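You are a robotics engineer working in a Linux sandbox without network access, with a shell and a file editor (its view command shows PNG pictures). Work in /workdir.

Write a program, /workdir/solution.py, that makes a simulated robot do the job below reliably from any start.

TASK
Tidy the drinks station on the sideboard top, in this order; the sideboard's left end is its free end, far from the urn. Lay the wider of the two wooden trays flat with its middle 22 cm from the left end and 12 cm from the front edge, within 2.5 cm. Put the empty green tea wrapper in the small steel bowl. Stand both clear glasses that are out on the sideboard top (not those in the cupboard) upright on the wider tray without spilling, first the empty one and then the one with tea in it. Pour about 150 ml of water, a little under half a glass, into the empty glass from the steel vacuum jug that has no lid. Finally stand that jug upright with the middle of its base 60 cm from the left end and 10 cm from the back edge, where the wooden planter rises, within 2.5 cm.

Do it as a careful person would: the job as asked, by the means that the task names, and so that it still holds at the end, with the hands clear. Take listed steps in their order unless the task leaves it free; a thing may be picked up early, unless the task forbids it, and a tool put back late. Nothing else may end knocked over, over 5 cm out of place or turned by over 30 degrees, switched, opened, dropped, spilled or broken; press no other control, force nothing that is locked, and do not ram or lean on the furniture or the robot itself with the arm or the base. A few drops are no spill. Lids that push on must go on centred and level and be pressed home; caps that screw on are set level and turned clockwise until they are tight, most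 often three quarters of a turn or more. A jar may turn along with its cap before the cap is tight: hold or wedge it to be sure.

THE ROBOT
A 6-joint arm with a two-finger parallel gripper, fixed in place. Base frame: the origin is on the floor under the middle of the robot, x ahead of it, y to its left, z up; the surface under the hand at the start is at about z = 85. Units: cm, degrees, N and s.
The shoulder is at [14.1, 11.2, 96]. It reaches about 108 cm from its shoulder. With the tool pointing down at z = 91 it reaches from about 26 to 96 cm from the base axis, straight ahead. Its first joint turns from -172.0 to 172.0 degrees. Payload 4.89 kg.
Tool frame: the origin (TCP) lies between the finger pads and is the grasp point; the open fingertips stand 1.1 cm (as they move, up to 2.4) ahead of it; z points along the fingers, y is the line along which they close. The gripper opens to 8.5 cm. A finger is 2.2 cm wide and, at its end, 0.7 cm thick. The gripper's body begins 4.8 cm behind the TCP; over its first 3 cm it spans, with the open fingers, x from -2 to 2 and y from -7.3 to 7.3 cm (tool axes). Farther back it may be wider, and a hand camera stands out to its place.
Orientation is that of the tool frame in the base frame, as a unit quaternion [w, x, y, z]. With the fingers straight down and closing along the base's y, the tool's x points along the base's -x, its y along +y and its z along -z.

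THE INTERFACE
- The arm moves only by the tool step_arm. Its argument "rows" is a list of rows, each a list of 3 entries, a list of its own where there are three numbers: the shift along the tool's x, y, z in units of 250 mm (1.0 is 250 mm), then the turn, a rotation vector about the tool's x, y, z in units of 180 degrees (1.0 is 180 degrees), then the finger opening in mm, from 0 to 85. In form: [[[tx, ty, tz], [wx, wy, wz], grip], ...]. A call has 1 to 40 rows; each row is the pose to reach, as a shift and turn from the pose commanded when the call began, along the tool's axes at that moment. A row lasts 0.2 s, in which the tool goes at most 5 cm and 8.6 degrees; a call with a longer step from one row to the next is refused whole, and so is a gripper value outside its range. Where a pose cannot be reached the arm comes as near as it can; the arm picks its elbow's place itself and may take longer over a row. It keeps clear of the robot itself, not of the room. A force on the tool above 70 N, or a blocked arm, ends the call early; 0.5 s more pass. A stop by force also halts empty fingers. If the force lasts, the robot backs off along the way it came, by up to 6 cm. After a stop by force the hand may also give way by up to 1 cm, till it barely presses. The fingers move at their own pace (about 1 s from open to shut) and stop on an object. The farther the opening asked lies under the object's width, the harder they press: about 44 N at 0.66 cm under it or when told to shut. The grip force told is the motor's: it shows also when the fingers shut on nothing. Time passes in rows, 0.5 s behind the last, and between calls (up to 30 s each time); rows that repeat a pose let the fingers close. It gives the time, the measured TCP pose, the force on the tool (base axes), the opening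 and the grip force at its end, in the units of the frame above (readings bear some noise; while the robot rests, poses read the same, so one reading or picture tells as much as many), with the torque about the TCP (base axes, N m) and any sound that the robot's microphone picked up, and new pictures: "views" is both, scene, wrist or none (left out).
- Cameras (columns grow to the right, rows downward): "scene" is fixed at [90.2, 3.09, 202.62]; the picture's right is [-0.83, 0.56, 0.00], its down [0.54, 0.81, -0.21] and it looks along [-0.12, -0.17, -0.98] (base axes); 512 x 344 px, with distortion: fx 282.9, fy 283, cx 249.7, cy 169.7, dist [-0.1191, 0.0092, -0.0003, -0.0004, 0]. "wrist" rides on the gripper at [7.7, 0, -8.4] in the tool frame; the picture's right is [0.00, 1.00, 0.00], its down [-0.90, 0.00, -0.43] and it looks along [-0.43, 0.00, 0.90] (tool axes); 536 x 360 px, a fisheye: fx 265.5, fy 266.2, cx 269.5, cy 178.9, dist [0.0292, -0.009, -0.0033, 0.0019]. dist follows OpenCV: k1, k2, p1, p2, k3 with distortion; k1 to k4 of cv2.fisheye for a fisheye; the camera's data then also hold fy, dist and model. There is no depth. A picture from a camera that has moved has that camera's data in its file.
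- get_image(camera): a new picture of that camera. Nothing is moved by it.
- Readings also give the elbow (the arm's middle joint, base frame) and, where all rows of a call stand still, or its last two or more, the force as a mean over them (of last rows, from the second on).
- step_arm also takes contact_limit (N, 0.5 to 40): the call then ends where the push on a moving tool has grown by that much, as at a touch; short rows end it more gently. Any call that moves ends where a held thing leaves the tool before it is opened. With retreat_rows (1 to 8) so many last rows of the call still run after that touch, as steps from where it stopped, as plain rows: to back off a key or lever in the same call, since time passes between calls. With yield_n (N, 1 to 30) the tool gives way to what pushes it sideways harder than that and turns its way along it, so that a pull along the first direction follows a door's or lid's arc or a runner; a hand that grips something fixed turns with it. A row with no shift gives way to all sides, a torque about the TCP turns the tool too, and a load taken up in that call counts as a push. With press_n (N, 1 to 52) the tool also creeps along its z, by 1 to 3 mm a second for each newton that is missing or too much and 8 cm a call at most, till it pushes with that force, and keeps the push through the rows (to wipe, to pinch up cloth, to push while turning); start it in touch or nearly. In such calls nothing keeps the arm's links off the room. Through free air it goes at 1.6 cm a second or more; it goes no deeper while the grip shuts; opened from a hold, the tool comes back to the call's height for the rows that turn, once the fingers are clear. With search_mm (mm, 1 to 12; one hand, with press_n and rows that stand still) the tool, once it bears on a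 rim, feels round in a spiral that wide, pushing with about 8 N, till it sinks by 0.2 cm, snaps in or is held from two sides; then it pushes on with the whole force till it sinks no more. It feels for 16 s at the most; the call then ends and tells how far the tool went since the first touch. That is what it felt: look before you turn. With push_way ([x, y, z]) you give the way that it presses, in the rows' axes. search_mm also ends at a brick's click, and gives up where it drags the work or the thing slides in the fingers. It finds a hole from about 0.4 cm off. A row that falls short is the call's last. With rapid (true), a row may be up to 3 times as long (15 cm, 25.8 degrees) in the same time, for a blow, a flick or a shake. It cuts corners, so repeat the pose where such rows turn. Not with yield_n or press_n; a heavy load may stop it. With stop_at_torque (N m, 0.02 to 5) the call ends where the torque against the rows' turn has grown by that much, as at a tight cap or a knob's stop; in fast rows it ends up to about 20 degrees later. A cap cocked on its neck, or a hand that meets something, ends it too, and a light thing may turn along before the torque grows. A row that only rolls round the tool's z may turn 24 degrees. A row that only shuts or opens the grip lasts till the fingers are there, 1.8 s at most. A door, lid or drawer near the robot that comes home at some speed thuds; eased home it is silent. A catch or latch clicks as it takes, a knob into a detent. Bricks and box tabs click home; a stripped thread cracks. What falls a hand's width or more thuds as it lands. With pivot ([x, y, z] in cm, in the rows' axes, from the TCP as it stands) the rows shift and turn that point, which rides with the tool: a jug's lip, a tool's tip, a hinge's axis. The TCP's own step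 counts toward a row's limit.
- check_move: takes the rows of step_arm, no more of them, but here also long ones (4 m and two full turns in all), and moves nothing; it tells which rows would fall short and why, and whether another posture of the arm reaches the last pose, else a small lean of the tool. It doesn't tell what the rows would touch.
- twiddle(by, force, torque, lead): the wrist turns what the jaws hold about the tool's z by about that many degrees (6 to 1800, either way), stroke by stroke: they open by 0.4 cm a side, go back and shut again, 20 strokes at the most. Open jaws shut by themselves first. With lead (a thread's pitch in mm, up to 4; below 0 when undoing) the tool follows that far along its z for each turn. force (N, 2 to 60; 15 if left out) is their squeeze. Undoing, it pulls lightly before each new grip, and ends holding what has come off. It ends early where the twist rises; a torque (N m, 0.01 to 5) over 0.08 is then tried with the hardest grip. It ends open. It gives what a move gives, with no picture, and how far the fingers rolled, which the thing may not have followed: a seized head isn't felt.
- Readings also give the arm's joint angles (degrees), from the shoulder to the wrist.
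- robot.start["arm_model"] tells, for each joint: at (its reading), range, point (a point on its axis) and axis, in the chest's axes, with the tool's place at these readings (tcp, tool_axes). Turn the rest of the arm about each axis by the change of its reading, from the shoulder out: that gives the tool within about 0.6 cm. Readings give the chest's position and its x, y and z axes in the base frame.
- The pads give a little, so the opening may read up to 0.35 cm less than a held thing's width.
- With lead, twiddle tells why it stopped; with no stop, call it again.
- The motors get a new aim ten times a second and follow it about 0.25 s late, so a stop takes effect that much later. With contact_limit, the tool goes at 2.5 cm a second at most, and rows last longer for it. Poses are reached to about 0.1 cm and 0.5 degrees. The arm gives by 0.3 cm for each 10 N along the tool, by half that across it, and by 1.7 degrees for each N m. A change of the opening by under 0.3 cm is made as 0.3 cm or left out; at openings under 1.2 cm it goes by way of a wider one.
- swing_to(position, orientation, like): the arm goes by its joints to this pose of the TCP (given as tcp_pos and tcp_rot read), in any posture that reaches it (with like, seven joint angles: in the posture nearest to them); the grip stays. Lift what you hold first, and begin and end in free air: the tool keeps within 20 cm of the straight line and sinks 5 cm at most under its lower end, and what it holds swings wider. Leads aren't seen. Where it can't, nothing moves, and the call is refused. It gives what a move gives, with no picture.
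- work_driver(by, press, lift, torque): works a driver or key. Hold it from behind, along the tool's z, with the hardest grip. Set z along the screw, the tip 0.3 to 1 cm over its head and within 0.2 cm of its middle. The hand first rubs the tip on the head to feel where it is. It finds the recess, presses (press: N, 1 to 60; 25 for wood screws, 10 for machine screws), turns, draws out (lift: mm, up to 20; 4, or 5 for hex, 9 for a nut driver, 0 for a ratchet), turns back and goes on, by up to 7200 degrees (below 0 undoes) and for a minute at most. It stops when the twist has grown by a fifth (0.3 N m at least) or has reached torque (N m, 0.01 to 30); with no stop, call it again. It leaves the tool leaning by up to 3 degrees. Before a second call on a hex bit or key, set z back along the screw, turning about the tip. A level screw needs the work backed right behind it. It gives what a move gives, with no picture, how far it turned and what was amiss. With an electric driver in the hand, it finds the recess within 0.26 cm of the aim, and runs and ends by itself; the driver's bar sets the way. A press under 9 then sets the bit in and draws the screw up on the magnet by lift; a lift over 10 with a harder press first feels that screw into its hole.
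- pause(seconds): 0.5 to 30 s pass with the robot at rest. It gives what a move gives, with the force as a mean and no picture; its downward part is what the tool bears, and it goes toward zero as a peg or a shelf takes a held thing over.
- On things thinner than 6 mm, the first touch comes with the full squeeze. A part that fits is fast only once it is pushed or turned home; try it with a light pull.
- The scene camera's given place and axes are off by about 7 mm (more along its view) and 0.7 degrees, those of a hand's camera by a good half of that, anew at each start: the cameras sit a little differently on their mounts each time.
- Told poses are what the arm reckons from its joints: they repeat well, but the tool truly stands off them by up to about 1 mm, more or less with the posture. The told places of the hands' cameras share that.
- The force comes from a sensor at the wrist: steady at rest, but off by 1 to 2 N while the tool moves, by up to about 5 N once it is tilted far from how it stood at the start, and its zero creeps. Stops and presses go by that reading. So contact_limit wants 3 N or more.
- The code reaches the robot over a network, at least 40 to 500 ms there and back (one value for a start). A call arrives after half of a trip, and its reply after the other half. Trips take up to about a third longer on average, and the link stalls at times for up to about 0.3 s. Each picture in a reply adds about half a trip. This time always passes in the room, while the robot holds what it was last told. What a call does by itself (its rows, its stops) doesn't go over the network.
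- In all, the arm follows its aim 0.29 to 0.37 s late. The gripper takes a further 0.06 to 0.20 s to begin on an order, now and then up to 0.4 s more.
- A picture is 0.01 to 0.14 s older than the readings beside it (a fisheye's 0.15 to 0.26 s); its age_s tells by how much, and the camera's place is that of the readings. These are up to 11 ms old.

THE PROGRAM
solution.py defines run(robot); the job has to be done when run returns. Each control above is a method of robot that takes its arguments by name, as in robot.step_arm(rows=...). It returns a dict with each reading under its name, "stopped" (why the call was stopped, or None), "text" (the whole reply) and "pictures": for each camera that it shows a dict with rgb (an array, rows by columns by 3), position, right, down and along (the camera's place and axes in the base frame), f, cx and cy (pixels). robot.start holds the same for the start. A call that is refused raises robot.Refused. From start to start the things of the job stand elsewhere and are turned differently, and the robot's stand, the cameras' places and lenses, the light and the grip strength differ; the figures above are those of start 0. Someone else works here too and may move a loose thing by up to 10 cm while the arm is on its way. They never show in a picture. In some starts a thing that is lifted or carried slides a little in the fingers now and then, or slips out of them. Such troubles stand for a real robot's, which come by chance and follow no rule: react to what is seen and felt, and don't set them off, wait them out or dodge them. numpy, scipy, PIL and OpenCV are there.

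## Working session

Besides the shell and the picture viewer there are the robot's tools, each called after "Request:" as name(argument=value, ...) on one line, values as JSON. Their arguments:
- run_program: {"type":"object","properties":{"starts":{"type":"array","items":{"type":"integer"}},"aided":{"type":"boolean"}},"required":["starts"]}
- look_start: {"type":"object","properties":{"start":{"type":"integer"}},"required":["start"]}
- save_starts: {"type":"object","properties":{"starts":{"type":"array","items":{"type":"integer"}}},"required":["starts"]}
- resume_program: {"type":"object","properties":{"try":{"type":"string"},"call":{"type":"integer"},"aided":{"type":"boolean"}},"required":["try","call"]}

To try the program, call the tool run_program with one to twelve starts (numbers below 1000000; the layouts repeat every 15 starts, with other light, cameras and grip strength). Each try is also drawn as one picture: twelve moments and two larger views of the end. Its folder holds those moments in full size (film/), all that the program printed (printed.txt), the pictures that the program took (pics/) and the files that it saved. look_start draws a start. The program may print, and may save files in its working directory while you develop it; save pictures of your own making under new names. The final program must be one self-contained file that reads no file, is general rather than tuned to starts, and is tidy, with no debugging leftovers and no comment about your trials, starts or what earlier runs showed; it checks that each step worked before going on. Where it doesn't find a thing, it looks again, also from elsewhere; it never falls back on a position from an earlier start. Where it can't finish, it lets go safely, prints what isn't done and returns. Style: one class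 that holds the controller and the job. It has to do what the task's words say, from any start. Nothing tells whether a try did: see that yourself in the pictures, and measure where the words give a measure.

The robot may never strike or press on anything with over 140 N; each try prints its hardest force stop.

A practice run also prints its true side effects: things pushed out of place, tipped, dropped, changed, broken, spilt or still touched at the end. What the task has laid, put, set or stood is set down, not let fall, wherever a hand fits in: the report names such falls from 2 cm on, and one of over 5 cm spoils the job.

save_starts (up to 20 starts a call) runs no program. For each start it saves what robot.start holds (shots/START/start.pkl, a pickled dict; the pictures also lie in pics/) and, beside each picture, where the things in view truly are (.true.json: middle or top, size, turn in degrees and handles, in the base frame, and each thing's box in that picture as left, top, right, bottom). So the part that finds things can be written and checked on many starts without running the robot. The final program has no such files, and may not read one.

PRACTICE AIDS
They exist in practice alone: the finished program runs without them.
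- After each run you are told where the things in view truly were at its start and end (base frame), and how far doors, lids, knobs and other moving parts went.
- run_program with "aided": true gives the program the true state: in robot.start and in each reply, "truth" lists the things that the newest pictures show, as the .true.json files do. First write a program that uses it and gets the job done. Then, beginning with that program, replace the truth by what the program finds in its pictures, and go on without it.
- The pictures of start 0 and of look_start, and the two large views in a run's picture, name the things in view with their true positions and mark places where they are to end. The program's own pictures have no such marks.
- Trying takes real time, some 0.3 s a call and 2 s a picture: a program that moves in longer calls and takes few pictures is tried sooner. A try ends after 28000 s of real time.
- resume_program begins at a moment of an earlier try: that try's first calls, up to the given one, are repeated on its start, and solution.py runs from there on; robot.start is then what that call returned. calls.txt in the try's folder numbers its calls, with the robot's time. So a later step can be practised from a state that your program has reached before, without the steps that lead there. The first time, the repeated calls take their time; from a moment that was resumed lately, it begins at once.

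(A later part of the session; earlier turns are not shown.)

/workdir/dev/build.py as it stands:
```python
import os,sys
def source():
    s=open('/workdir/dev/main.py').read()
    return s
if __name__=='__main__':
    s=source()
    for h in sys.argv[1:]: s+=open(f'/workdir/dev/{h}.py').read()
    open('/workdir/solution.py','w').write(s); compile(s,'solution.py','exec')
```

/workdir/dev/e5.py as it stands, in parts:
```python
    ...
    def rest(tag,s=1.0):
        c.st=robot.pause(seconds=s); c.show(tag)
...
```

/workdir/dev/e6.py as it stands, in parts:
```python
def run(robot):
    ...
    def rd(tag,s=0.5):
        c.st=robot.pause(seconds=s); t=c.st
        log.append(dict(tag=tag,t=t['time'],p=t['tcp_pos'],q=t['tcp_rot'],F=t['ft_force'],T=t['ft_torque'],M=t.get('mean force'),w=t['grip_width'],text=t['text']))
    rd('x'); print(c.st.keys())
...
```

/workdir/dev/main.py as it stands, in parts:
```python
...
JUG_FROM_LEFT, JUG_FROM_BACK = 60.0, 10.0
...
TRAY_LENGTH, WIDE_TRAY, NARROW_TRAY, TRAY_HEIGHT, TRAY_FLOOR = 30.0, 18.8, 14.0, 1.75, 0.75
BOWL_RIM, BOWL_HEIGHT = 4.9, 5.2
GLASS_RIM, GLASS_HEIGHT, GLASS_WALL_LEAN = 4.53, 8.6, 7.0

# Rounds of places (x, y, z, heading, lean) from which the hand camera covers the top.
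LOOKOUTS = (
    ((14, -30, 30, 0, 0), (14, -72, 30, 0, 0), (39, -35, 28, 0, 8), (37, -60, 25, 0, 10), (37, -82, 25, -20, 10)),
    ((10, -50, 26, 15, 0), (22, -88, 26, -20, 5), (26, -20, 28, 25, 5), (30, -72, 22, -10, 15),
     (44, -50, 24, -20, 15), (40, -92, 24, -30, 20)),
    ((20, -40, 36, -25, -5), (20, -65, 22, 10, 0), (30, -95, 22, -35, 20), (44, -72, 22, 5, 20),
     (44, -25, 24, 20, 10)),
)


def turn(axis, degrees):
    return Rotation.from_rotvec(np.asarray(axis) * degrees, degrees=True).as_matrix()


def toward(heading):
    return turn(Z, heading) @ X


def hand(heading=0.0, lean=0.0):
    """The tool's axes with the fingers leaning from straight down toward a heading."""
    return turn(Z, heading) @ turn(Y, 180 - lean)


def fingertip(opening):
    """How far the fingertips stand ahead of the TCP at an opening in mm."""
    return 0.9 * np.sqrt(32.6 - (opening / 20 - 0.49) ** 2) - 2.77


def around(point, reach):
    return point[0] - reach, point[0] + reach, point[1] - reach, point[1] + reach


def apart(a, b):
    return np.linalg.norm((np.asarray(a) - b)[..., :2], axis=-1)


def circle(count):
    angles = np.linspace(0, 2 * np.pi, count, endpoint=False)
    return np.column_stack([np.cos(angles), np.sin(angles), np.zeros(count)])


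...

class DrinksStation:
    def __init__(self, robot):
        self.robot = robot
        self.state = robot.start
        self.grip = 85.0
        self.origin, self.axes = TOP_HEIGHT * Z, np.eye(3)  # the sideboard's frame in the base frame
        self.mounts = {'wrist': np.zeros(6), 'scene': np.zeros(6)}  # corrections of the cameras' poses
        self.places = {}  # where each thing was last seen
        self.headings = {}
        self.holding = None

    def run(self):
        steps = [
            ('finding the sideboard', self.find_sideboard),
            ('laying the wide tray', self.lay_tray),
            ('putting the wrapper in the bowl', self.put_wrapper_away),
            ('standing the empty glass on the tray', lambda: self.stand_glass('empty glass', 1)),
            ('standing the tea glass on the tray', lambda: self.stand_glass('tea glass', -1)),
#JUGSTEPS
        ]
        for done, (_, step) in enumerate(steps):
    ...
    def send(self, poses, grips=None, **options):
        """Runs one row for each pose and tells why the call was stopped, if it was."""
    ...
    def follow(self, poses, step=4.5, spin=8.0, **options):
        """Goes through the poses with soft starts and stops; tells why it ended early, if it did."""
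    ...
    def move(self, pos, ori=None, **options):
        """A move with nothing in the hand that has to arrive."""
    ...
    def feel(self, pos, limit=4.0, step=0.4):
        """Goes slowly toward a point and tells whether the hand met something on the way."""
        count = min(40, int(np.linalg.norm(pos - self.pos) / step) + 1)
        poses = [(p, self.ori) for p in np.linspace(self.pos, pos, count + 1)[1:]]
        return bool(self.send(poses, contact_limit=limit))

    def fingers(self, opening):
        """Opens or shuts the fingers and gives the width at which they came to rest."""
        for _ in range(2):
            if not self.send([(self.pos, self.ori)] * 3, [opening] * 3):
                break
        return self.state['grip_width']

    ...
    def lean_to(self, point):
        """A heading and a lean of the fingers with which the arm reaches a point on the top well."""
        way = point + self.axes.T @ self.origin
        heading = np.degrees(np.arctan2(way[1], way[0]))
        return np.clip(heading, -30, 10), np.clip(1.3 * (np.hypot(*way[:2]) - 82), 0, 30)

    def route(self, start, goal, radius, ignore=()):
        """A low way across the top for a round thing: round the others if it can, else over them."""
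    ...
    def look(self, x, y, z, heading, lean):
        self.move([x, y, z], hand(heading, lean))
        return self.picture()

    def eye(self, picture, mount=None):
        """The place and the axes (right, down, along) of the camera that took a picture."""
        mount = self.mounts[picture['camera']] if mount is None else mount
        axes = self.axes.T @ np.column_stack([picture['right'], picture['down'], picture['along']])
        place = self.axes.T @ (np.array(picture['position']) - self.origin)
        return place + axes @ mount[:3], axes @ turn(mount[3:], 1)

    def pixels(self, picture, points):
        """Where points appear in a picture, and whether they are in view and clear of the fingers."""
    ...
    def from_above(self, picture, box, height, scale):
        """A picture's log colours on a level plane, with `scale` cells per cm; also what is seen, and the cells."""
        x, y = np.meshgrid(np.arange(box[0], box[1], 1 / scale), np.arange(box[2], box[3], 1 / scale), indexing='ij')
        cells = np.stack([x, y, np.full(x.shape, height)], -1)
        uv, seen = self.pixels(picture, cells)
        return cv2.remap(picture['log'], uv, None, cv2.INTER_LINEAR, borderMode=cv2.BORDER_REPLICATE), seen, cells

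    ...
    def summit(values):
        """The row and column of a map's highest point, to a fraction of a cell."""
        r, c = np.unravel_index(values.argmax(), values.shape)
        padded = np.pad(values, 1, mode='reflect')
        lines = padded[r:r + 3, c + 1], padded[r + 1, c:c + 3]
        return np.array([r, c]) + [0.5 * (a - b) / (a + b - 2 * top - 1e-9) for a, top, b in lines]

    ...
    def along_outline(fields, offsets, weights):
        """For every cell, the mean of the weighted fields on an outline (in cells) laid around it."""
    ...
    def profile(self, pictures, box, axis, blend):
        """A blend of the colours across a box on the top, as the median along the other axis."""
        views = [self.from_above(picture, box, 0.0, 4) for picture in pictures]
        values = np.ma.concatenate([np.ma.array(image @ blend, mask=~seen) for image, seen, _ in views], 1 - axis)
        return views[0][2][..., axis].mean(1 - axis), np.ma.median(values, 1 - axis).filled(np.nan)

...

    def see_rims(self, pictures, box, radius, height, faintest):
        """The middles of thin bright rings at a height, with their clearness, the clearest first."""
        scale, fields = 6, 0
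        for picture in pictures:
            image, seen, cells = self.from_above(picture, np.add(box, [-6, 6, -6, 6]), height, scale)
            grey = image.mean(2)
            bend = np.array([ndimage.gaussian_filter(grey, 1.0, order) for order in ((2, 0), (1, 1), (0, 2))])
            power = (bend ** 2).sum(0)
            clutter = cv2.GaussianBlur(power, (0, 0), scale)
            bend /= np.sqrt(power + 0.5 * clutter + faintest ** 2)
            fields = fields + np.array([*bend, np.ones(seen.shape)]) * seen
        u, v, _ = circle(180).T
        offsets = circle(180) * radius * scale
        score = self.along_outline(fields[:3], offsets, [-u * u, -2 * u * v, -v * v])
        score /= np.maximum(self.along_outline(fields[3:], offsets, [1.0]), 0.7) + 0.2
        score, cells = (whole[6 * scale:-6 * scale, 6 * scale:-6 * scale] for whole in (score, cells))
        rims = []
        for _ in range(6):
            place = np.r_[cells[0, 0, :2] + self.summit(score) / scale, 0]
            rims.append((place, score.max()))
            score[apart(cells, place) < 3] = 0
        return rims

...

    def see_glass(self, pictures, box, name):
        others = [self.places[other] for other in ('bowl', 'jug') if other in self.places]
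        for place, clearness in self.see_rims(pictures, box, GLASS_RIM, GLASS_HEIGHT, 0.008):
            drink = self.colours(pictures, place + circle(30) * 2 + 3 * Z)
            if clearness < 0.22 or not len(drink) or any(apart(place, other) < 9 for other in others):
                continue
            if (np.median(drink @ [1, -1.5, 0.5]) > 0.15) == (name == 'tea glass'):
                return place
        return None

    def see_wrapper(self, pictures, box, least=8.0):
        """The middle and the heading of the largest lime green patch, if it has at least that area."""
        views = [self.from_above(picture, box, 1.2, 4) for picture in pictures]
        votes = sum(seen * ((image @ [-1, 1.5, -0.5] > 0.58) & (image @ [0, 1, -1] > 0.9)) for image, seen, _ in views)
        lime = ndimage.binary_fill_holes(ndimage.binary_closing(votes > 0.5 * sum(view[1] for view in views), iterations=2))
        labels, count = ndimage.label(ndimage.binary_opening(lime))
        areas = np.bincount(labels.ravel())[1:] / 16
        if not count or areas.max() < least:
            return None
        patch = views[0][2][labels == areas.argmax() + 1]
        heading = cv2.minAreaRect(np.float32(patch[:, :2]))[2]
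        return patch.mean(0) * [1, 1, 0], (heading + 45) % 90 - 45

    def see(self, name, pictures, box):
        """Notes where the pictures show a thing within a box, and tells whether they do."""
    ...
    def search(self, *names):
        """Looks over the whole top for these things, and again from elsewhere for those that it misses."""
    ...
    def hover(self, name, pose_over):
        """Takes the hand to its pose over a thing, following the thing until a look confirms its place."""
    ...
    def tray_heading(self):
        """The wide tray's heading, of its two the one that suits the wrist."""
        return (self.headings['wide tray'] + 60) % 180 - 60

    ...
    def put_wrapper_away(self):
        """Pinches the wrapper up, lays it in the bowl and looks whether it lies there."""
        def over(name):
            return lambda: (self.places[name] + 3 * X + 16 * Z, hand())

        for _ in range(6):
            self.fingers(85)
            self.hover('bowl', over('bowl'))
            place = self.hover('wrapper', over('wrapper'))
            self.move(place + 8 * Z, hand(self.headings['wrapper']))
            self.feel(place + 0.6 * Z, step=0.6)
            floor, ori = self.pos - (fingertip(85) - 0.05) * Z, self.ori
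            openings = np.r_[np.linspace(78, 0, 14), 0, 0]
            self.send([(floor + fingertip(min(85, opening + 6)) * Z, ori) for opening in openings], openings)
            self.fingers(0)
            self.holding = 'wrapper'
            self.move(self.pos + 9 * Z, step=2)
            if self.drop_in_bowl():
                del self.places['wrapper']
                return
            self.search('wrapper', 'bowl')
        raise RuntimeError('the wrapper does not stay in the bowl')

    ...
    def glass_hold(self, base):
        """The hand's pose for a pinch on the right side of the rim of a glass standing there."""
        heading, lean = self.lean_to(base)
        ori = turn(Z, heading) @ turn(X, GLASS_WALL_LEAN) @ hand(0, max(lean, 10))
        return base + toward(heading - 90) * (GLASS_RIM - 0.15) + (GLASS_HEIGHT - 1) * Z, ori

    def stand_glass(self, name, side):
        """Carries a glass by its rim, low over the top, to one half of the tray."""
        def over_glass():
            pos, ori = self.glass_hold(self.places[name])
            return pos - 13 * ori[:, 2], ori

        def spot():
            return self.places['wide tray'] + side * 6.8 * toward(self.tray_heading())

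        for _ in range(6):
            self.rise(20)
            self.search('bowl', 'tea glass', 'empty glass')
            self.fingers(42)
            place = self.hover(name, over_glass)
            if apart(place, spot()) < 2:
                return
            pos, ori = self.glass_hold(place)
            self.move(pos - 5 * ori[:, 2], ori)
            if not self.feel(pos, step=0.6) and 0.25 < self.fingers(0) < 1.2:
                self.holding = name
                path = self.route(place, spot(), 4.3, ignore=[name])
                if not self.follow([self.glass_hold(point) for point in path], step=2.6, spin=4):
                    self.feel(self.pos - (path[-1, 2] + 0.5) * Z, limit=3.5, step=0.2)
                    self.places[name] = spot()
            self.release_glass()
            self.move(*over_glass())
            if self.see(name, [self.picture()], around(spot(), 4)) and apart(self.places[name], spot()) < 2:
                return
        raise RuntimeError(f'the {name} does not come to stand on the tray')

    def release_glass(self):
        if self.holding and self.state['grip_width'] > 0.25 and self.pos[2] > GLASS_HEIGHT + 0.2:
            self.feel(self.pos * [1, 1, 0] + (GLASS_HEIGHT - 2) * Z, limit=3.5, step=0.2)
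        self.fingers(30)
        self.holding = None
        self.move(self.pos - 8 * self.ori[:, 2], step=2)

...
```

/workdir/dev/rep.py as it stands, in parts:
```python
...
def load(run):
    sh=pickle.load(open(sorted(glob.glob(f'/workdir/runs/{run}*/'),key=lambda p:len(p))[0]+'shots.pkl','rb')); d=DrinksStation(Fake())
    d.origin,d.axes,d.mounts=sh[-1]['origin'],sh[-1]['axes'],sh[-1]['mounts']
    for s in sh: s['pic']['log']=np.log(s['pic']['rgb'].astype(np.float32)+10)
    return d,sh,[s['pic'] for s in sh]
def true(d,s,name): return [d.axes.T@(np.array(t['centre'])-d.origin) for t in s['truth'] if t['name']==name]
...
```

Request:
run_program(starts=[11,1,3,4], aided=true)

```text
start 11: the program ran to its end; ended at 27 s after 15 calls; force stops 0; side effects: none; picture: runs/015_start11/film.png
truly, at the start (base frame, cm): wide wooden tray middle [89.7, -0.4, 85.9], turned -163.0 degrees; sideboard top top [68.9, -67.5, 85.0], turned -90.0 degrees; empty tea wrapper middle [43.7, -55.3, 86.1], its own corners [[40.7, -54.0, 86.1], [41.4, -59.1, 86.0], [48.3, -57.4, 86.0], [46.6, -50.9, 86.2]], 100% lying open; steel bowl middle [62.3, -44.4, 87.6], turned 123.0 degrees; glass middle [84.8, -47.4, 89.3], turned -90.0 degrees; glass middle [72.8, -28.1, 89.3], turned -123.0 degrees; open vacuum jug middle [97.0, 22.7, 99.9], turned 167.0 degrees; jug row's left end top [98.0, -29.5, 85.0], turned -90.0 degrees
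truly, at the end (base frame, cm): wide wooden tray middle [89.7, -0.4, 85.9], turned -163.0 degrees; sideboard top top [68.9, -67.5, 85.0], turned -90.0 degrees; empty tea wrapper middle [44.4, -55.1, 87.3], its own corners [[43.4, -54.6, 88.2], [42.7, -57.9, 87.0], [47.8, -56.5, 87.0], [44.5, -52.4, 86.2]], 51% lying open; steel bowl middle [62.3, -44.4, 87.6], turned 123.0 degrees; glass middle [84.8, -47.4, 89.3], turned -90.0 degrees; glass middle [72.8, -28.1, 89.3], turned -123.0 degrees; open vacuum jug middle [97.0, 22.7, 99.9], turned 167.0 degrees; jug row's left end top [98.0, -29.5, 85.0], turned -90.0 degrees; narrow wooden tray middle [44.0, -55.0, 85.9], turned -90.0 degrees; sugar bowl lid middle [64.5, -91.5, 92.6], turned -90.0 degrees; sugar bowl middle [64.5, -91.5, 88.2], turned -90.0 degrees; milk jug middle [37.5, -97.5, 90.0], turned 0.0 degrees
truly, parts that move: tea jug lid turns from 0 (shut) to 78 (open) degrees: -0 at the start, -0 to -0 on the way, -0 at the end
  stopped: stopped in row 13: the force on the tool changed by as much as was asked; the commanded pose now lies on the row's line, as far along as the tool got
9 None
shut t 12.9 F [0.0, 0.2, 0.5] w 0.84 0.7 rel (array([ 0.3 , -0.04, -0.85]), 0.38)
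up t 14.8 F [-0.1, 0.1, -0.1] w 0.84 0.6 rel (array([ 0.3 , -0.04, -0.83]), 0.38)
side t 17.7 F [0.1, 0.0, -0.3] w 0.84 0.8 rel (array([ 0.34, -0.02, -0.79]), 0.41)
back t 23.1 F [0.3, 0.6, 0.0] w 0.84 0.8 rel (array([ 0.36,  0.03, -0.82]), 0.38)
free t 26.8 F [0.3, 1.0, -0.4] w 4.97 0.1 rel (array([  0.34,   0.41, -12.94]), 0.51)

start 1: the program ran to its end; ended at 32 s after 15 calls; force stops 0; side effects: none; picture: runs/015_start1/film.png
truly, at the start (base frame, cm): wide wooden tray middle [89.7, 4.6, 85.9], turned -163.0 degrees; sideboard top top [68.9, -62.5, 85.0], turned -90.0 degrees; empty tea wrapper middle [43.7, -50.3, 86.1], its own corners [[40.6, -49.0, 86.1], [41.4, -54.1, 86.0], [48.3, -52.4, 86.0], [46.6, -45.9, 86.2]], 100% lying open; steel bowl middle [57.9, -16.9, 87.6], turned -12.0 degrees; glass middle [77.6, -42.3, 89.3], turned -82.0 degrees; glass middle [75.0, -24.0, 89.3], turned -90.0 degrees; open vacuum jug middle [97.0, 27.7, 99.9], turned 167.0 degrees; jug row's left end top [98.0, -24.5, 85.0], turned -90.0 degrees; narrow wooden tray middle [44.0, -50.0, 85.9], turned -90.0 degrees; torn wrapper scrap middle [57.8, -16.9, 85.5], its own corners [[57.5, -18.1, 85.6], [59.5, -17.3, 85.4], [58.3, -16.6, 85.5], [56.5, -15.6, 85.5]], 100% lying open
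truly, at the end (base frame, cm): wide wooden tray middle [89.7, 4.6, 85.9], turned -163.0 degrees; sideboard top top [68.9, -62.5, 85.0], turned -90.0 degrees; empty tea wrapper middle [43.8, -48.9, 87.1], its own corners [[42.6, -47.7, 86.9], [41.8, -51.6, 86.3], [45.9, -50.8, 89.7], [45.0, -47.7, 85.8]], 61% lying open; steel bowl middle [57.9, -16.9, 87.6], turned -12.0 degrees; glass middle [77.6, -42.3, 89.3], turned -82.0 degrees; glass middle [75.0, -24.0, 89.3], turned -90.0 degrees; open vacuum jug middle [97.0, 27.7, 99.9], turned 167.0 degrees; jug row's left end top [98.0, -24.5, 85.0], turned -90.0 degrees; narrow wooden tray middle [44.0, -50.0, 85.9], turned -90.0 degrees; sugar bowl lid middle [64.5, -86.5, 92.6], turned -90.0 degrees; sugar bowl middle [64.5, -86.5, 88.2], turned -90.0 degrees; milk jug middle [37.5, -92.5, 90.0], turned 0.0 degrees
truly, parts that move: tea jug lid turns from 0 (shut) to 78 (open) degrees: -0 at the start, -0 to -0 on the way, -0 at the end
  stopped: stopped in row 13: the force on the tool changed by as much as was asked; the commanded pose now lies on the row's line, as far along as the tool got
9 None
shut t 12.2 F [0.0, 0.3, -0.4] w 0.83 0.4 rel (array([ 0.42,  0.  , -0.5 ]), 0.36)
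up t 15.1 F [0.7, 0.4, -0.7] w 0.83 0.6 rel (array([ 0.42,  0.  , -0.49]), 0.38)
side t 19.0 F [-0.3, -0.3, -0.3] w 0.83 0.6 rel (array([ 0.38, -0.06, -0.44]), 0.36)
back t 26.0 F [0.7, 0.7, -0.1] w 0.83 1.0 rel (array([ 0.41, -0.02, -0.44]), 0.37)
free t 31.1 F [0.6, 0.2, -0.7] w 4.96 0.1 rel (array([ -0.2 ,   1.59, -12.92]), 0.61)

start 3: the program ran to its end; ended at 25 s after 15 calls; force stops 0; side effects: none; picture: runs/015_start3/film.png
truly, at the start (base frame, cm): wide wooden tray middle [85.8, 4.1, 85.9], turned -163.0 degrees; sideboard top top [68.9, -62.5, 85.0], turned -90.0 degrees; empty tea wrapper middle [43.7, -50.3, 86.1], its own corners [[40.6, -49.0, 86.1], [41.4, -54.1, 86.0], [48.3, -52.4, 86.0], [46.6, -45.9, 86.2]], 100% lying open; steel bowl middle [46.4, -21.9, 87.6], turned 177.0 degrees; glass middle [77.9, -52.8, 89.3], turned -101.0 degrees; glass middle [71.8, -22.0, 89.3], turned 6.0 degrees; open vacuum jug middle [97.0, 27.7, 99.9], turned 167.0 degrees; jug row's left end top [98.0, -24.5, 85.0], turned -90.0 degrees; torn wrapper scrap middle [46.5, -21.9, 85.5], its own corners [[46.6, -20.7, 85.6], [44.8, -21.8, 85.4], [46.0, -22.3, 85.5], [47.9, -23.0, 85.5]], 100% lying open; narrow wooden tray middle [44.0, -50.0, 85.9], turned -90.0 degrees
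truly, at the end (base frame, cm): wide wooden tray middle [85.8, 4.1, 85.9], turned -163.0 degrees; sideboard top top [68.9, -62.5, 85.0], turned -90.0 degrees; empty tea wrapper middle [43.5, -49.3, 87.1], its own corners [[41.9, -49.1, 86.6], [41.8, -52.1, 86.1], [45.6, -50.9, 89.6], [44.5, -47.9, 85.8]], 64% lying open; steel bowl middle [46.4, -21.9, 87.6], turned 177.0 degrees; glass middle [77.9, -52.8, 89.3], turned -101.0 degrees; glass middle [71.8, -22.0, 89.3], turned 6.0 degrees; open vacuum jug middle [97.0, 27.7, 99.9], turned 167.0 degrees; jug row's left end top [98.0, -24.5, 85.0], turned -90.0 degrees; narrow wooden tray middle [44.0, -50.0, 85.9], turned -90.0 degrees; sugar bowl lid middle [64.5, -86.5, 92.6], turned -90.0 degrees; sugar bowl middle [64.5, -86.5, 88.2], turned -90.0 degrees; milk jug middle [37.5, -92.5, 90.0], turned 0.0 degrees
truly, parts that move: middle left sideboard drawer slides from 0 (shut) to 320 (open) mm: 0 at the start, 0 to 0 on the way, 0 at the end; middle right sideboard drawer slides from 0 (shut) to 320 (open) mm: 0 at the start, 0 to 0 on the way, 0 at the end; tea jug lid turns from 0 (shut) to 78 (open) degrees: -0 at the start, -0 to -0 on the way, -0 at the end
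  stopped: stopped in row 13: the force on the tool changed by as much as was asked; the commanded pose now lies on the row's line, as far along as the tool got
9 None
shut t 11.1 F [0.3, 0.1, -0.3] w 0.57 1.1 rel (array([ 0.4 , -0.06, -0.4 ]), 0.34)
up t 13.0 F [0.3, -0.2, -0.3] w 0.57 1.0 rel (array([ 0.38, -0.06, -0.5 ]), 0.34)
side t 15.8 F [0.4, -0.4, 0.0] w 0.57 1.1 rel (array([ 0.4 ,  0.05, -0.47]), 0.31)
back t 21.2 F [0.3, 0.2, 0.5] w 0.57 1.0 rel (array([ 0.42,  0.  , -0.46]), 0.35)
free t 24.8 F [0.0, -0.3, -0.4] w 4.97 0.1 rel (array([ -0.49,   1.18, -13.08]), 0.64)

start 4: the program ran to its end; ended at 29 s after 15 calls; force stops 0; side effects: none; picture: runs/015_start4/film.png
truly, at the start (base frame, cm): wide wooden tray middle [85.0, 8.5, 85.9], turned -163.0 degrees; sideboard top top [68.9, -57.5, 85.0], turned -90.0 degrees; empty tea wrapper middle [43.7, -45.3, 86.1], its own corners [[40.7, -44.0, 86.1], [41.4, -49.1, 86.0], [48.3, -47.4, 86.0], [46.6, -40.9, 86.2]], 100% lying open; steel bowl middle [51.0, -18.5, 87.6], turned 13.0 degrees; glass middle [77.9, -41.2, 89.3], turned 173.0 degrees; glass middle [68.9, -16.7, 89.3], turned -61.0 degrees; open vacuum jug middle [97.0, 32.7, 99.9], turned 167.0 degrees; jug row's left end top [98.0, -19.5, 85.0], turned -90.0 degrees; torn wrapper scrap middle [50.9, -18.5, 85.5], its own corners [[51.2, -19.7, 85.6], [52.6, -18.2, 85.4], [51.2, -18.0, 85.5], [49.2, -17.9, 85.5]], 100% lying open
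truly, at the end (base frame, cm): wide wooden tray middle [85.0, 8.5, 85.9], turned -163.0 degrees; sideboard top top [68.9, -57.5, 85.0], turned -90.0 degrees; empty tea wrapper middle [43.8, -43.8, 87.1], its own corners [[42.8, -42.6, 86.8], [41.6, -46.3, 86.4], [45.4, -45.7, 89.8], [45.1, -42.6, 85.8]], 63% lying open; steel bowl middle [51.0, -18.5, 87.6], turned 13.0 degrees; glass middle [77.9, -41.2, 89.3], turned 173.0 degrees; glass middle [68.9, -16.7, 89.3], turned -61.0 degrees; open vacuum jug middle [97.0, 32.7, 99.9], turned 167.0 degrees; jug row's left end top [98.0, -19.5, 85.0], turned -90.0 degrees; narrow wooden tray middle [44.0, -45.0, 85.9], turned -90.0 degrees; sugar bowl lid middle [64.5, -81.5, 92.6], turned -90.0 degrees; sugar bowl middle [64.5, -81.5, 88.2], turned -90.0 degrees; milk jug middle [37.5, -87.5, 90.0], turned 0.0 degrees
truly, parts that move: tea jug lid turns from 0 (shut) to 78 (open) degrees: -0 at the start, -0 to -0 on the way, -0 at the end
  stopped: stopped in row 13: the force on the tool changed by as much as was asked; the commanded pose now lies on the row's line, as far along as the tool got
9 None
shut t 12.8 F [0.3, -0.1, -0.2] w 0.84 1.3 rel (array([ 0.3 ,  0.01, -0.55]), 0.38)
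up t 15.0 F [0.3, -0.1, -0.4] w 0.84 0.1 rel (array([ 0.33, -0.02, -0.55]), 0.36)
side t 18.2 F [0.4, -0.4, 0.4] w 0.84 0.1 rel (array([ 0.35,  0.01, -0.55]), 0.37)
back t 24.1 F [0.5, -0.1, 0.0] w 0.84 0.1 rel (array([ 0.37, -0.02, -0.58]), 0.35)
free t 28.2 F [0.0, -0.5, -0.4] w 4.95 0.1 rel (array([ -0.15,   1.8 , -13.08]), 0.63)
```

```bash
cd /workdir; cat > dev/ed.py <<'E'
class Ed:
    def __init__(s,f='/workdir/dev/main.py'): s.f=f; s.s=open(f).read()
    def rep(s,a,b):
        assert s.s.count(a)==1,(s.s.count(a),a); s.s=s.s.replace(a,b)
    def between(s,a,b,new):
        assert s.s.count(a)==1,(s.s.count(a),a); i=s.s.index(a); j=s.s.index(b,i+1); s.s=s.s[:i]+new+s.s[j:]
    def save(s): compile(s.s,'x','exec'); open(s.f,'w').write(s.s)
E
cat > tmp/p.py <<'E'
exec(open('dev/ed.py').read()); e=Ed()
e.rep('''GLASS_RIM, GLASS_HEIGHT, GLASS_WALL_LEAN = 4.53, 8.6, 7.0
''','''GLASS_RIM, GLASS_HEIGHT, GLASS_WALL_LEAN = 4.53, 8.6, 7.0
# The jug, from the middle of its base, with x toward the spout: a steel body under a black collar.
JUG_LEVELS = np.array([0.0, 2.0, 5.0, 12.0, 16.0, 20.0, 23.7, 27.0, 29.8])
JUG_RADII = np.array([6.5, 6.8, 6.9, 6.7, 6.35, 5.85, 5.3, 4.9, 4.85])
JUG_COLLAR, JUG_HEIGHT = 23.7, 29.8
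JUG_LIP = np.array([6.0, 0.0, 29.6])
JUG_HANDLE = np.array([[-x, 0, z] for x, z in (
    (9.7, 13.7), (9.92, 14.4), (10.1, 15.1), (10.3, 16), (10.47, 17), (10.6, 18), (10.73, 20), (10.73, 22),
    (10.5, 24), (10.15, 25.1), (9.6, 26), (8.8, 26.8), (7.8, 27.2))])
JUG_GRASP = JUG_HANDLE[5]
POUR_HEADING = -95.0
ML_PER_NEWTON = 102.0
''')
e.rep('''class DrinksStation:
''','''def jug_outline(eye):
    """The jug's contours as seen from a point in its frame: points, outward directions, and which are black."""
    bearing, distance = np.arctan2(eye[1], eye[0]), np.hypot(*eye[:2])
    levels = np.arange(1.0, 29.5)
    radii = np.interp(levels, JUG_LEVELS, JUG_RADII)
    flare = np.gradient(radii)
    grazing = (radii + flare * (eye[2] - levels)) / distance
    parts = []
    for side in (-1, 1):
        angles = bearing + side * np.arccos(np.clip(grazing, -1, 1))
        radial = np.column_stack([np.cos(angles), np.sin(angles), 0 * angles])
        points = radial * radii[:, None] + np.outer(levels, Z)
        keep = np.abs(grazing) < 0.9
        parts.append((points[keep], (radial - np.outer(flare, Z))[keep], levels[keep] > JUG_COLLAR))

    radial = circle(36)
    for level, end in ((0.0, -1), (JUG_COLLAR, -1), (JUG_HEIGHT, 1)):
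        points = radial * np.interp(level, JUG_LEVELS, JUG_RADII) + level * Z
        rays = (eye - points) / np.linalg.norm(eye - points, axis=1, keepdims=True)
        facing = (rays * (radial + 0.1 * Z)).sum(1)
        keep = facing > 0.1 if level == JUG_COLLAR else (facing > 0) != (end * rays[:, 2] > 0)
        if level == JUG_HEIGHT:
            keep &= radial[:, 0] < 0.8
        outward = np.cross(np.cross(Z, radial), rays)
        outward *= np.sign((outward * (end * Z + radial * (level != JUG_COLLAR))).sum(1))[:, None]
        parts.append((points[keep], outward[keep], np.full(keep.sum(), level > 0)))

    across = np.cross(np.gradient(JUG_HANDLE, axis=0), JUG_HANDLE - eye)
    across /= np.linalg.norm(across, axis=1, keepdims=True)
    half = np.linalg.norm(across * [0.66, 1.2, 0.66], axis=1, keepdims=True)
    parts += [(JUG_HANDLE + side * across * half, side * across, np.ones(len(half), bool)) for side in (-1, 1)]
    points, outward, black = (np.concatenate(column) for column in zip(*parts))
    return points, outward / np.linalg.norm(outward, axis=1, keepdims=True), black


class DrinksStation:
''')
e.rep('''        self.holding = None

    def run''','''        self.holding = None
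        self.jug_in_hand = None  # the jug's base and axes in the tool's frame
        self.jug_weight = 0.0
        self.random = np.random.default_rng(0)

    def run''')
e.rep('''#JUGSTEPS
''','''            ('pouring the water', self.pour_water),
            ('standing the jug in its place', self.stand_jug),
''')
e.rep('''            bend /= np.sqrt(power + 0.5 * clutter + faintest ** 2)
''','''            bend /= np.sqrt(power + 0.5 * clutter + faintest ** 2)
            a, b = (ndimage.gaussian_filter(image[..., 2] - image[..., 0], 1.2, order) for order in ((1, 0), (0, 1)))
            power = a * a + b * b
            bend -= tint * np.array([a * a - b * b, 2 * a * b, b * b - a * a]) / (power + cv2.GaussianBlur(power, (0, 0), scale) + 1e-4)
''')
e.rep("def see_rims(self, pictures, box, radius, height, faintest):","def see_rims(self, pictures, box, radius, height, faintest, tint=0.0):")
e.between('''    def see_glass(''','''    def see_wrapper(''','''    def see_glass(self, pictures, box, name):
        """The base of the tea glass or the empty glass, standing on the top or on the wide tray."""
        others = [self.places[other] for other in ('bowl', 'jug') if other in self.places]
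        rims = [(place + floor * Z, clearness) for floor in (0.0, TRAY_FLOOR)
                for place, clearness in self.see_rims(pictures, box, GLASS_RIM, GLASS_HEIGHT + floor, 0.008, 0.5)
                if self.on_tray(place) == (floor > 0)]
        for place, clearness in sorted(rims, key=lambda rim: -rim[1]):
            drink = self.colours(pictures, place + circle(30) * 2 + 3 * Z)
            if clearness < (0.24 if len(pictures) > 1 else 0.3) or not len(drink):
                continue
            is_tea = np.median(drink @ [1, -1.5, 0.5]) > 0.15
            if is_tea == (name == 'tea glass') and all(apart(place, other) > 9 for other in others):
                return place
        return None

    def on_tray(self, place):
        if 'wide tray' not in self.places:
            return False
        local = (place - self.places['wide tray']) @ turn(Z, self.headings['wide tray'])
        return (np.abs(2 * local[:2] / [TRAY_LENGTH, WIDE_TRAY]) ** 3).sum() < 1

''')
e.rep('''    return point[0] - reach, point[0] + reach, point[1] - reach, point[1] + reach
''','''    """The box on the top within reach of a point."""
    x, y = np.clip(point[:2], [0, -120], [75, 0])
    return max(x - reach, -3), x + reach, y - reach, min(y + reach, 3)
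''')
e.between('''            floor, ori = self.pos - (fingertip(85)''','''            self.holding = 'wrapper\'''','''            floor, ori = self.pos - (fingertip(85) - 0.05) * Z, self.ori
            # The fingertips skim the floor and stop short of shut, so the wrapper is folded, not crushed.
            openings = np.repeat([76, 66, 56, 44, 30, 9], 2)
            self.send([(floor + fingertip(opening) * Z, ori) for opening in openings], openings)
            self.fingers(9)
''')
e.between('''    def glass_hold(''','''    def release_glass(''','''    def glass_hold(self, base, lean):
        """The hand's pose for a pinch on the right side of the rim of a glass standing there."""
        heading = self.lean_to(base)[0]
        ori = turn(Z, heading) @ turn(X, GLASS_WALL_LEAN) @ hand(0, lean)
        return base + toward(heading - 90) * (GLASS_RIM - 0.15) + (GLASS_HEIGHT - 1) * Z, ori

    def glass_spot(self, name):
        side = 1 if name == 'empty glass' else -1
        return self.places['wide tray'] + side * 6.8 * toward(self.tray_heading()) + TRAY_FLOOR * Z

    def glass_stands(self, name):
        """Looks from three sides whether a glass stands on its half of the tray."""
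        x, y, _ = spot = self.glass_spot(name)
        self.rise(20)
        pictures = [self.look(x + dx, y + dy, 23, heading, 0) for dx, dy, heading in ((6, 0, 0), (8, -13, 20), (0, 7, -15))]
        self.see('wide tray', pictures, around(self.places['wide tray'], 12))
        return self.see(name, pictures, around(spot, 6)) and apart(self.places[name], self.glass_spot(name)) < 2

    def stand_glass(self, name):
        """Carries a glass by its rim, low over the top, to its half of the tray."""
        def over_glass():
            pos, ori = self.glass_hold(self.places[name], max(10, self.lean_to(self.places[name])[1]))
            return pos - 14 * ori[:, 2], ori

        for _ in range(6):
            self.search('bowl', *dict.fromkeys([name, 'tea glass']))
            self.fingers(42)
            if apart(self.places[name], self.glass_spot(name)) > 2:
                place = self.hover(name, over_glass)
                lean = max(10, self.lean_to(place)[1])
                pos, ori = self.glass_hold(place, lean)
                self.move(pos - 5 * ori[:, 2], ori)
                if not self.feel(pos, step=0.6) and 0.25 < self.fingers(0) < 1.2:
                    self.holding = name
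                    path = self.route(place, self.glass_spot(name), 4.3, ignore=[name])
                    self.follow([self.glass_hold(point, lean) for point in path], step=2.6, spin=4)
                self.release_glass()
            if apart(self.pos, self.glass_spot(name)) < 15 or self.on_tray(self.places[name]):
                if self.glass_stands(name):
                    return
        raise RuntimeError(f'the {name} does not come to stand on the tray')

''')
e.rep("self.stand_glass('empty glass', 1)","self.stand_glass('empty glass')"); e.rep("self.stand_glass('tea glass', -1)","self.stand_glass('tea glass')")
e.rep('''        if self.holding and self.state['grip_width'] > 0.25 and self.pos[2] > GLASS_HEIGHT + 0.2:
''','''        if self.holding and self.state['grip_width'] > 0.25:
''')
e.rep('''#JUGCODE
''','''    # ---------------------------------------------------------------- jug

    def fit_jug(self, pictures, base, ori, pivot, spread):
        """Fits the jug's contours to the pictures' edges, from a guess that may be off by about `spread`
        (shifts along, and turns about, the jug's axes at a pivot). Gives base, axes and how well they match."""
        offsets = np.linspace(-3, 3, 151)
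        spread, moved = np.array(spread, float), np.zeros(6)
        for width in (1.0, 0.3):
            edges, rates = [], []
            for picture in pictures:
                points, outward, black = jug_outline((self.eye(picture)[0] - base) @ ori)
                uv, seen = self.pixels(picture, base + (points[:, None] + offsets[:, None] * outward[:, None]) @ ori.T)
                keep = seen[:, 60:91].all(1)
                if not keep.any():
                    continue
                blur = max(1.5, len(offsets) / np.median(np.linalg.norm(uv[:, -1] - uv[:, 0], axis=1)))
                colours = cv2.remap(picture['log'], uv, None, cv2.INTER_LINEAR, borderMode=cv2.BORDER_REPLICATE)
                slope = ndimage.gaussian_filter1d(colours, blur, axis=1, order=1) * blur
                tint = slope - slope.mean(2, keepdims=True)
                steel = np.hypot(0.5 * slope.mean(2), 1.5 * np.linalg.norm(tint, axis=2))
                edges.append((np.arcsinh(np.where(black[:, None], slope.mean(2), steel) / 0.08) * seen)[keep])
                rates.append(np.hstack([outward, np.radians(np.cross(points - pivot, outward))])[keep])
            if not edges:
                return base, ori, 0.0
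            edges, rates = np.vstack(edges), np.vstack(rates)
            best, scatter = np.zeros(6), np.diag((width * spread) ** 2)
            for blur in (5, 4, 3, 2, 1, 1, 0.5):
                trials = best + self.random.standard_normal((4000, 6)) @ np.linalg.cholesky(scatter).T
                columns = np.clip(np.rint(75 + 25 * trials @ rates.T).astype(int), 0, 150)
                softened = ndimage.gaussian_filter1d(ndimage.maximum_filter1d(edges, int(blur * width) + 1), blur * width / 2)
                match = softened[np.arange(len(edges)), columns].sum(1)
                top = trials[np.argsort(match - 1.5 * (((moved + trials) / spread) ** 2).sum(1))[-60:]]
                best, scatter = top.mean(0), 2 * np.cov(top.T) + np.diag((0.005 * spread) ** 2)
            turned = ori @ turn(best[3:], 1)
            base, ori, moved = base + ori @ (pivot + best[:3]) - turned @ pivot, turned, moved + best
        return base, ori, match.max() / len(edges)

    def see_jug(self, pictures, place, heading):
        """Notes the standing jug's place and spout heading, refined from a guess, if the pictures bear it out."""
        base, ori, match = self.fit_jug(pictures, place, turn(Z, heading), np.zeros(3), (1.0, 1.0, 0.01, 0.01, 0.01, 8))
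        if match < 0.8:
            return False
        self.places['jug'], self.headings['jug'] = base * [1, 1, 0], np.degrees(np.arctan2(ori[1, 0], ori[0, 0]))
        return True

    def find_jug(self):
        """Finds the jug without a lid by its dark mouth from above, then takes its measure from the side."""
        self.fingers(85)
        for y in (-35, -70, -15):
            self.rise(25)
            self.move([14, y, 30], hand())
            above = self.picture('scene')
            image, seen, cells = self.from_above(above, (16, 80, -110, 8), JUG_HEIGHT, 3)
            light = np.where(seen, np.minimum(image.max(2), np.median(image.max(2)) + 0.3), np.median(image.max(2)))
            ring = {radius: self.along_outline([light], circle(40) * radius * 3, [1.0]) for radius in (1.5, 3, 4.3, 7)}
            darkness = ring[7] - 0.6 * ring[4.3] - 0.2 * (ring[3] + ring[1.5])
            darkness[(cells[..., 0] > 73) | (cells[..., 1] > 0) | (apart(cells, self.pos) < 14)] = 0
            for _ in range(2):
                place = np.r_[cells[0, 0, :2] + self.summit(darkness) / 3, 0]
                darkness[apart(cells, place) < 8] = 0
                pictures = [above] + [self.look(min(place[0] - back, 45), place[1] - aside, 35, heading, lean)
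                                      for back, aside, heading, lean in ((29, 2, 5, 35), (25, 17, 35, 38))]

                def handle_light(heading):
                    return self.colours(pictures, place + JUG_HANDLE @ turn(Z, heading).T).mean()

                if self.see_jug(pictures, place, min(range(-180, 180, 3), key=handle_light)):
                    return
        raise RuntimeError('the jug without a lid is not found')

    @staticmethod
    def jug_hold(base, ori):
        """The hand's pose on the jug's handle, one finger inside the loop, coming from the side and above."""
        tool = ori @ turn(Y, -6) @ hand(90, 50)
        return base + ori @ JUG_GRASP - 0.4 * tool[:, 2], tool

    def weigh(self, seconds):
        """The time and the mean upward force on the tool over a rest."""
        self.state = self.robot.pause(seconds=seconds)
        return self.state['time'] - seconds / 2, self.state['mean force'][2]

    def take_jug(self):
        """Takes the jug by its handle, lifts it a little and weighs it."""
        for _ in range(5):
            self.find_jug()
            self.fingers(36)
            for back in (17, 9):
                expected = self.places['jug']
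                pos, ori = self.jug_hold(expected, turn(Z, self.headings['jug']))
                if back > 10:
                    self.move(pos - back * ori[:, 2] + 6 * Z, ori)
                if (self.feel(pos - back * ori[:, 2], limit=5, step=0.6)
                        or not self.see_jug([self.picture(), self.picture('scene')], expected, self.headings['jug'])
                        or apart(self.places['jug'], expected) > 1.2):
                    break
            else:
                base, upright = self.places['jug'], turn(Z, self.headings['jug'])
                pos, ori = self.jug_hold(base, upright)
                self.move(pos - 8 * ori[:, 2], ori)
                if not self.feel(pos, limit=6, step=0.6):
                    empty = self.weigh(0.5)[1]
                    if 0.9 < self.fingers(0) < 2.6:
                        self.holding = 'jug'
                        self.jug_in_hand = (base - self.pos) @ self.ori, self.ori.T @ upright
                        self.follow([(self.pos + 2.2 * Z, self.ori)], step=0.8)
                        self.jug_weight = empty - self.weigh(0.5)[1]
                        if self.jug_weight > 4 and self.track_jug():
                            return
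            self.release_jug()
        raise RuntimeError('the jug cannot be taken by its handle')

    def jug_pose(self, pos=None, ori=None):
        """The held jug's base and axes, with the hand where it is or at another pose."""
        pos, ori = (self.pos, self.ori) if pos is None else (pos, ori)
        return pos + ori @ self.jug_in_hand[0], ori @ self.jug_in_hand[1]

    def track_jug(self):
        """Measures how the jug hangs in the fingers now, and tells whether it is still there."""
        if self.state['grip_width'] < 0.6:
            return False
        pictures = [self.picture(), self.picture('scene')]
        base, ori, match = self.fit_jug(pictures, *self.jug_pose(), JUG_GRASP, (0.15, 0.3, 0.4, 2.5, 3.5, 4))
        if match > 0.6:
            self.jug_in_hand = (base - self.pos) @ self.ori, self.ori.T @ ori
        return True

    def level_hold(self, base, heading):
        """The hand's pose that holds the jug upright with its base there."""
        ori = self.jug_hold(base, turn(Z, heading))[1]
        axis = ori @ self.jug_in_hand[1][:, 2]
        ori = turn(np.cross(axis, Z), np.degrees(1)) @ ori
        return base - ori @ self.jug_in_hand[0], ori

    def carry_jug(self, goal, heading):
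        """Carries the jug upright and low to a place; tells whether it is still in the hand there."""
        base, ori = self.jug_pose()
        first = np.degrees(np.arctan2(-self.ori[0, 2], self.ori[1, 2]))
        path = self.route(base, goal, 7.0, ignore=['jug']) + 0.3 * Z
        headings = first + (heading - first) * np.clip(np.linspace(-0.1, 1.2, len(path)), 0, 1)
        stopped = self.follow([self.level_hold(*pose) for pose in zip(path, headings)], step=2.4, spin=5)
        return not stopped and self.track_jug()

    def release_jug(self):
        """Lowers the jug until the top bears it, opens the fingers and draws them out of the handle."""
        if self.holding and self.state['grip_width'] > 0.6:
            base = self.jug_pose()[0]
            heading = np.degrees(np.arctan2(-self.ori[0, 2], self.ori[1, 2]))
            self.follow([self.level_hold(base, heading)], step=1, spin=3)
            self.feel(self.pos - (base[2] + 1.5) * Z, limit=max(4, 0.6 * self.jug_weight), step=0.15)
        self.fingers(36)
        self.holding = None
        self.move(self.pos - 12 * self.ori[:, 2], step=1.5)
        self.rise(33)
        self.move([min(self.pos[0], 42), min(self.pos[1], -12), 33])

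    def pour_hold(self, lip, tilt):
        """The hand's pose that has the jug's lip over a point, as low as the things under the jug allow."""
        ori = self.jug_hold(lip, turn(Z, POUR_HEADING) @ turn(Y, tilt))[1]
        base, axes = self.jug_pose(np.zeros(3), ori)
        pos = (lip - base - axes @ JUG_LIP) * [1, 1, 0]
        levels = np.linspace(0, JUG_HEIGHT, 31)
        rings = [circle(24) * np.interp(level, JUG_LEVELS, JUG_RADII) + level * Z for level in levels]
        skin = pos + base + np.vstack(rings + [JUG_LIP]) @ axes.T
        ground = np.where(skin[:, 1] < 2, np.where(skin[:, 0] < 24, TRAY_HEIGHT, 0), -8.0)
        for name in ('empty glass', 'tea glass'):
            ground[apart(skin, self.places[name]) < GLASS_RIM + 1.2] = GLASS_HEIGHT + TRAY_FLOOR
        return pos + ((ground - skin[:, 2]).max() + 1.5) * Z, ori

    def swing_jug(self, stations):
        """Takes the jug through stations of (lip's place, tilt); it has to arrive."""
        poses = [self.pour_hold(a[0] + share * (b[0] - a[0]), a[1] + share * (b[1] - a[1]))
                 for a, b in zip(stations, stations[1:]) for share in np.linspace(0, 1, 7)[1:]]
        heights = np.array([pos[2] for pos, _ in poses])
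        lifts = np.r_[(ndimage.maximum_filter1d(heights, 3) - heights)[:-1], 0]
        stopped = self.follow([(pos + lift * Z, ori) for (pos, ori), lift in zip(poses, lifts)], step=2.4, spin=4)
        if stopped:
            raise RuntimeError(f'the jug did not get through ({stopped})')

    def pour_water(self):
        """Brings the jug's lip over the empty glass from the free end, pours, and rights the jug again."""
        if not self.glass_stands('empty glass'):
            self.stand_glass('empty glass')
        waiting = np.array([33.0, -11.0, 0.0])
        for _ in range(4):
            self.take_jug()
            if self.carry_jug(waiting, POUR_HEADING):
                break
            self.release_jug()
        else:
            raise RuntimeError('the jug does not stay in the hand')
        way = toward(POUR_HEADING)
        lip = self.places['empty glass'] - 2.0 * way
        stations = [(waiting + JUG_LIP[0] * way, 0), (lip - 8 * way + 13 * X, 25), (lip - 5 * way, 45)]
        self.swing_jug(stations)
        try:
            self.dose(lip)
        finally:
            if self.state['grip_width'] > 0.6:
                self.swing_jug([(lip, self.hand_tilt())] + stations[::-1])

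    def hand_tilt(self):
        """How far the hand is tipped for pouring."""
        tipped = turn(Z, -POUR_HEADING) @ self.ori @ self.jug_hold(np.zeros(3), np.eye(3))[1].T
        return np.degrees(np.arctan2(tipped[0, 2], tipped[2, 2]))

    def dose(self, lip):
        self.track_jug()

    def stand_jug(self):
        """Stands the jug at its place before the planter and checks it there."""
        goal = np.array([self.depth - JUG_FROM_BACK, -JUG_FROM_LEFT, 0])
        for _ in range(4):
            if not self.holding:
                self.take_jug()
            if self.track_jug() and self.carry_jug(goal + [-3, 9, 0], -90):
                self.follow([self.level_hold(goal + 1.4 * Z, -90)], step=1.2, spin=3)
                self.track_jug()
                self.follow([self.level_hold(goal + 1.0 * Z, -90)], step=1.2, spin=3)
            self.release_jug()
            self.find_jug()
            if apart(self.places['jug'], goal) < 1.6:
                return
        raise RuntimeError('the jug does not come to stand at its place')

    def find_back_edge(self):
        """Measures the top's depth: the planter's redder wood begins at the back edge."""
        pictures = []
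        for y in (-40, -55, -28):
            pictures.append(self.look(45, y, 27, 0, 22))
            depths, redness = self.profile(pictures, (58, 88, -62, -24), 0, np.array([1, -1, 0]))
            rise = np.nan_to_num(np.convolve(redness, np.repeat([1, -1], 6) / 6, 'valid'))
            if rise.max() > 0.06:
                self.depth = np.interp(self.summit(rise[None])[1] + 5.5, np.arange(len(depths)), depths)
                return
        raise RuntimeError('the back edge is not in view')

''')
e.rep('''        if not self.glass_stands('empty glass'):
''','''        self.find_back_edge()
        if not self.glass_stands('empty glass'):
''')
e.rep('''        self.mounts = {'wrist': np.zeros(6), 'scene': np.zeros(6)}  #''','''        self.depth = None
        self.mounts = {'wrist': np.zeros(6), 'scene': np.zeros(6)}  #''')
e.rep('''            self.release_glass()
        self.rise(30)''','''            self.release_glass()
        elif self.holding == 'jug':
            self.release_jug()
        self.rise(30)''')
e.save()
E
python tmp/p.py; cat > tmp/a.py <<'E'
exec(open('dev/rep.py').read().split("if __name__=='__main__':\n    d,")[0])
for run,sets in (('013_start2',([22],[29],[42],[30],[36],[43],[55],[44,45,46,47,48],[24,25,26,27,28])),('013_start28',([23],[24],[25,26,27,28,29]))):
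  d,sh,P=load(run)
  for n in sets:
    G=[g for i in n for g in true(d,sh[i],'glass')]; G=list({tuple(g.round(1)):g for g in G}.values()); pics=[P[i] for i in n]
    if len(n)==1: G=[min(G,key=lambda g:apart(g,sh[n[0]]['pos']))]
    for g in G:
        o=[]
        for tint in (0,0.5,1,2):
            R=d.see_rims(pics,around(g,12),GLASS_RIM,g[2]+4.3,0.008,tint); ok=[c for p,c in R if apart(p,g)<0.8]; bad=[c for p,c in R if apart(p,g)>0.8 and all(apart(p,h)>1 for h in G)]
            o.append('%.2f/%.2f'%(max(ok+[0]),max(bad)))
        print(run[-3:],n[:2],g,*o)
E
python tmp/a.py
```

```text
rt2 [22] [ 53.21 -78.4    4.3 ] 0.47/0.36 0.47/0.42 0.50/0.49 0.57/0.62
rt2 [29] [ 45.41 -78.52   4.3 ] 0.74/0.32 0.83/0.39 0.95/0.47 1.25/0.64
rt2 [42] [ 47.36 -59.91   4.3 ] 0.58/0.24 0.66/0.28 0.77/0.34 0.99/0.49
rt2 [30] [ 13.13 -15.01   5.1 ] 0.00/0.27 0.00/0.37 0.00/0.50 0.00/0.83
rt2 [36] [ 13.13 -15.01   5.1 ] 0.28/0.25 0.39/0.30 0.00/0.50 0.00/0.80
rt2 [43] [ 13.17 -28.81   5.1 ] 0.33/0.30 0.45/0.40 0.57/0.51 0.80/0.76
rt2 [55] [ 13.17 -28.81   5.1 ] 0.40/0.33 0.50/0.44 0.60/0.55 0.80/0.79
rt2 [44, 45] [ 13.13 -15.01   5.1 ] 0.79/0.24 0.90/0.26 1.00/0.32 1.22/0.47
rt2 [44, 45] [ 13.17 -28.81   5.1 ] 0.43/0.24 0.54/0.26 0.65/0.31 0.89/0.48
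rt2 [24, 25] [ 45.41 -78.52   4.3 ] 0.75/0.23 0.85/0.24 0.95/0.30 1.22/0.46
rt2 [24, 25] [ 47.36 -59.91   4.3 ] 0.71/0.29 0.80/0.30 0.88/0.33 1.07/0.48
t28 [23] [ 53.29 -78.43   4.3 ] 0.55/0.31 0.60/0.38 0.64/0.45 0.73/0.60
t28 [24] [ 11.74 -15.33   5.1 ] 0.26/0.26 0.00/0.44 0.00/0.62 0.00/1.00
t28 [25, 26] [ 11.74 -15.33   5.1 ] 0.78/0.25 0.91/0.26 1.05/0.30 1.32/0.49
t28 [25, 26] [ 47.95 -63.65   4.3 ] 0.61/0.24 0.72/0.27 0.83/0.30 1.06/0.44
```

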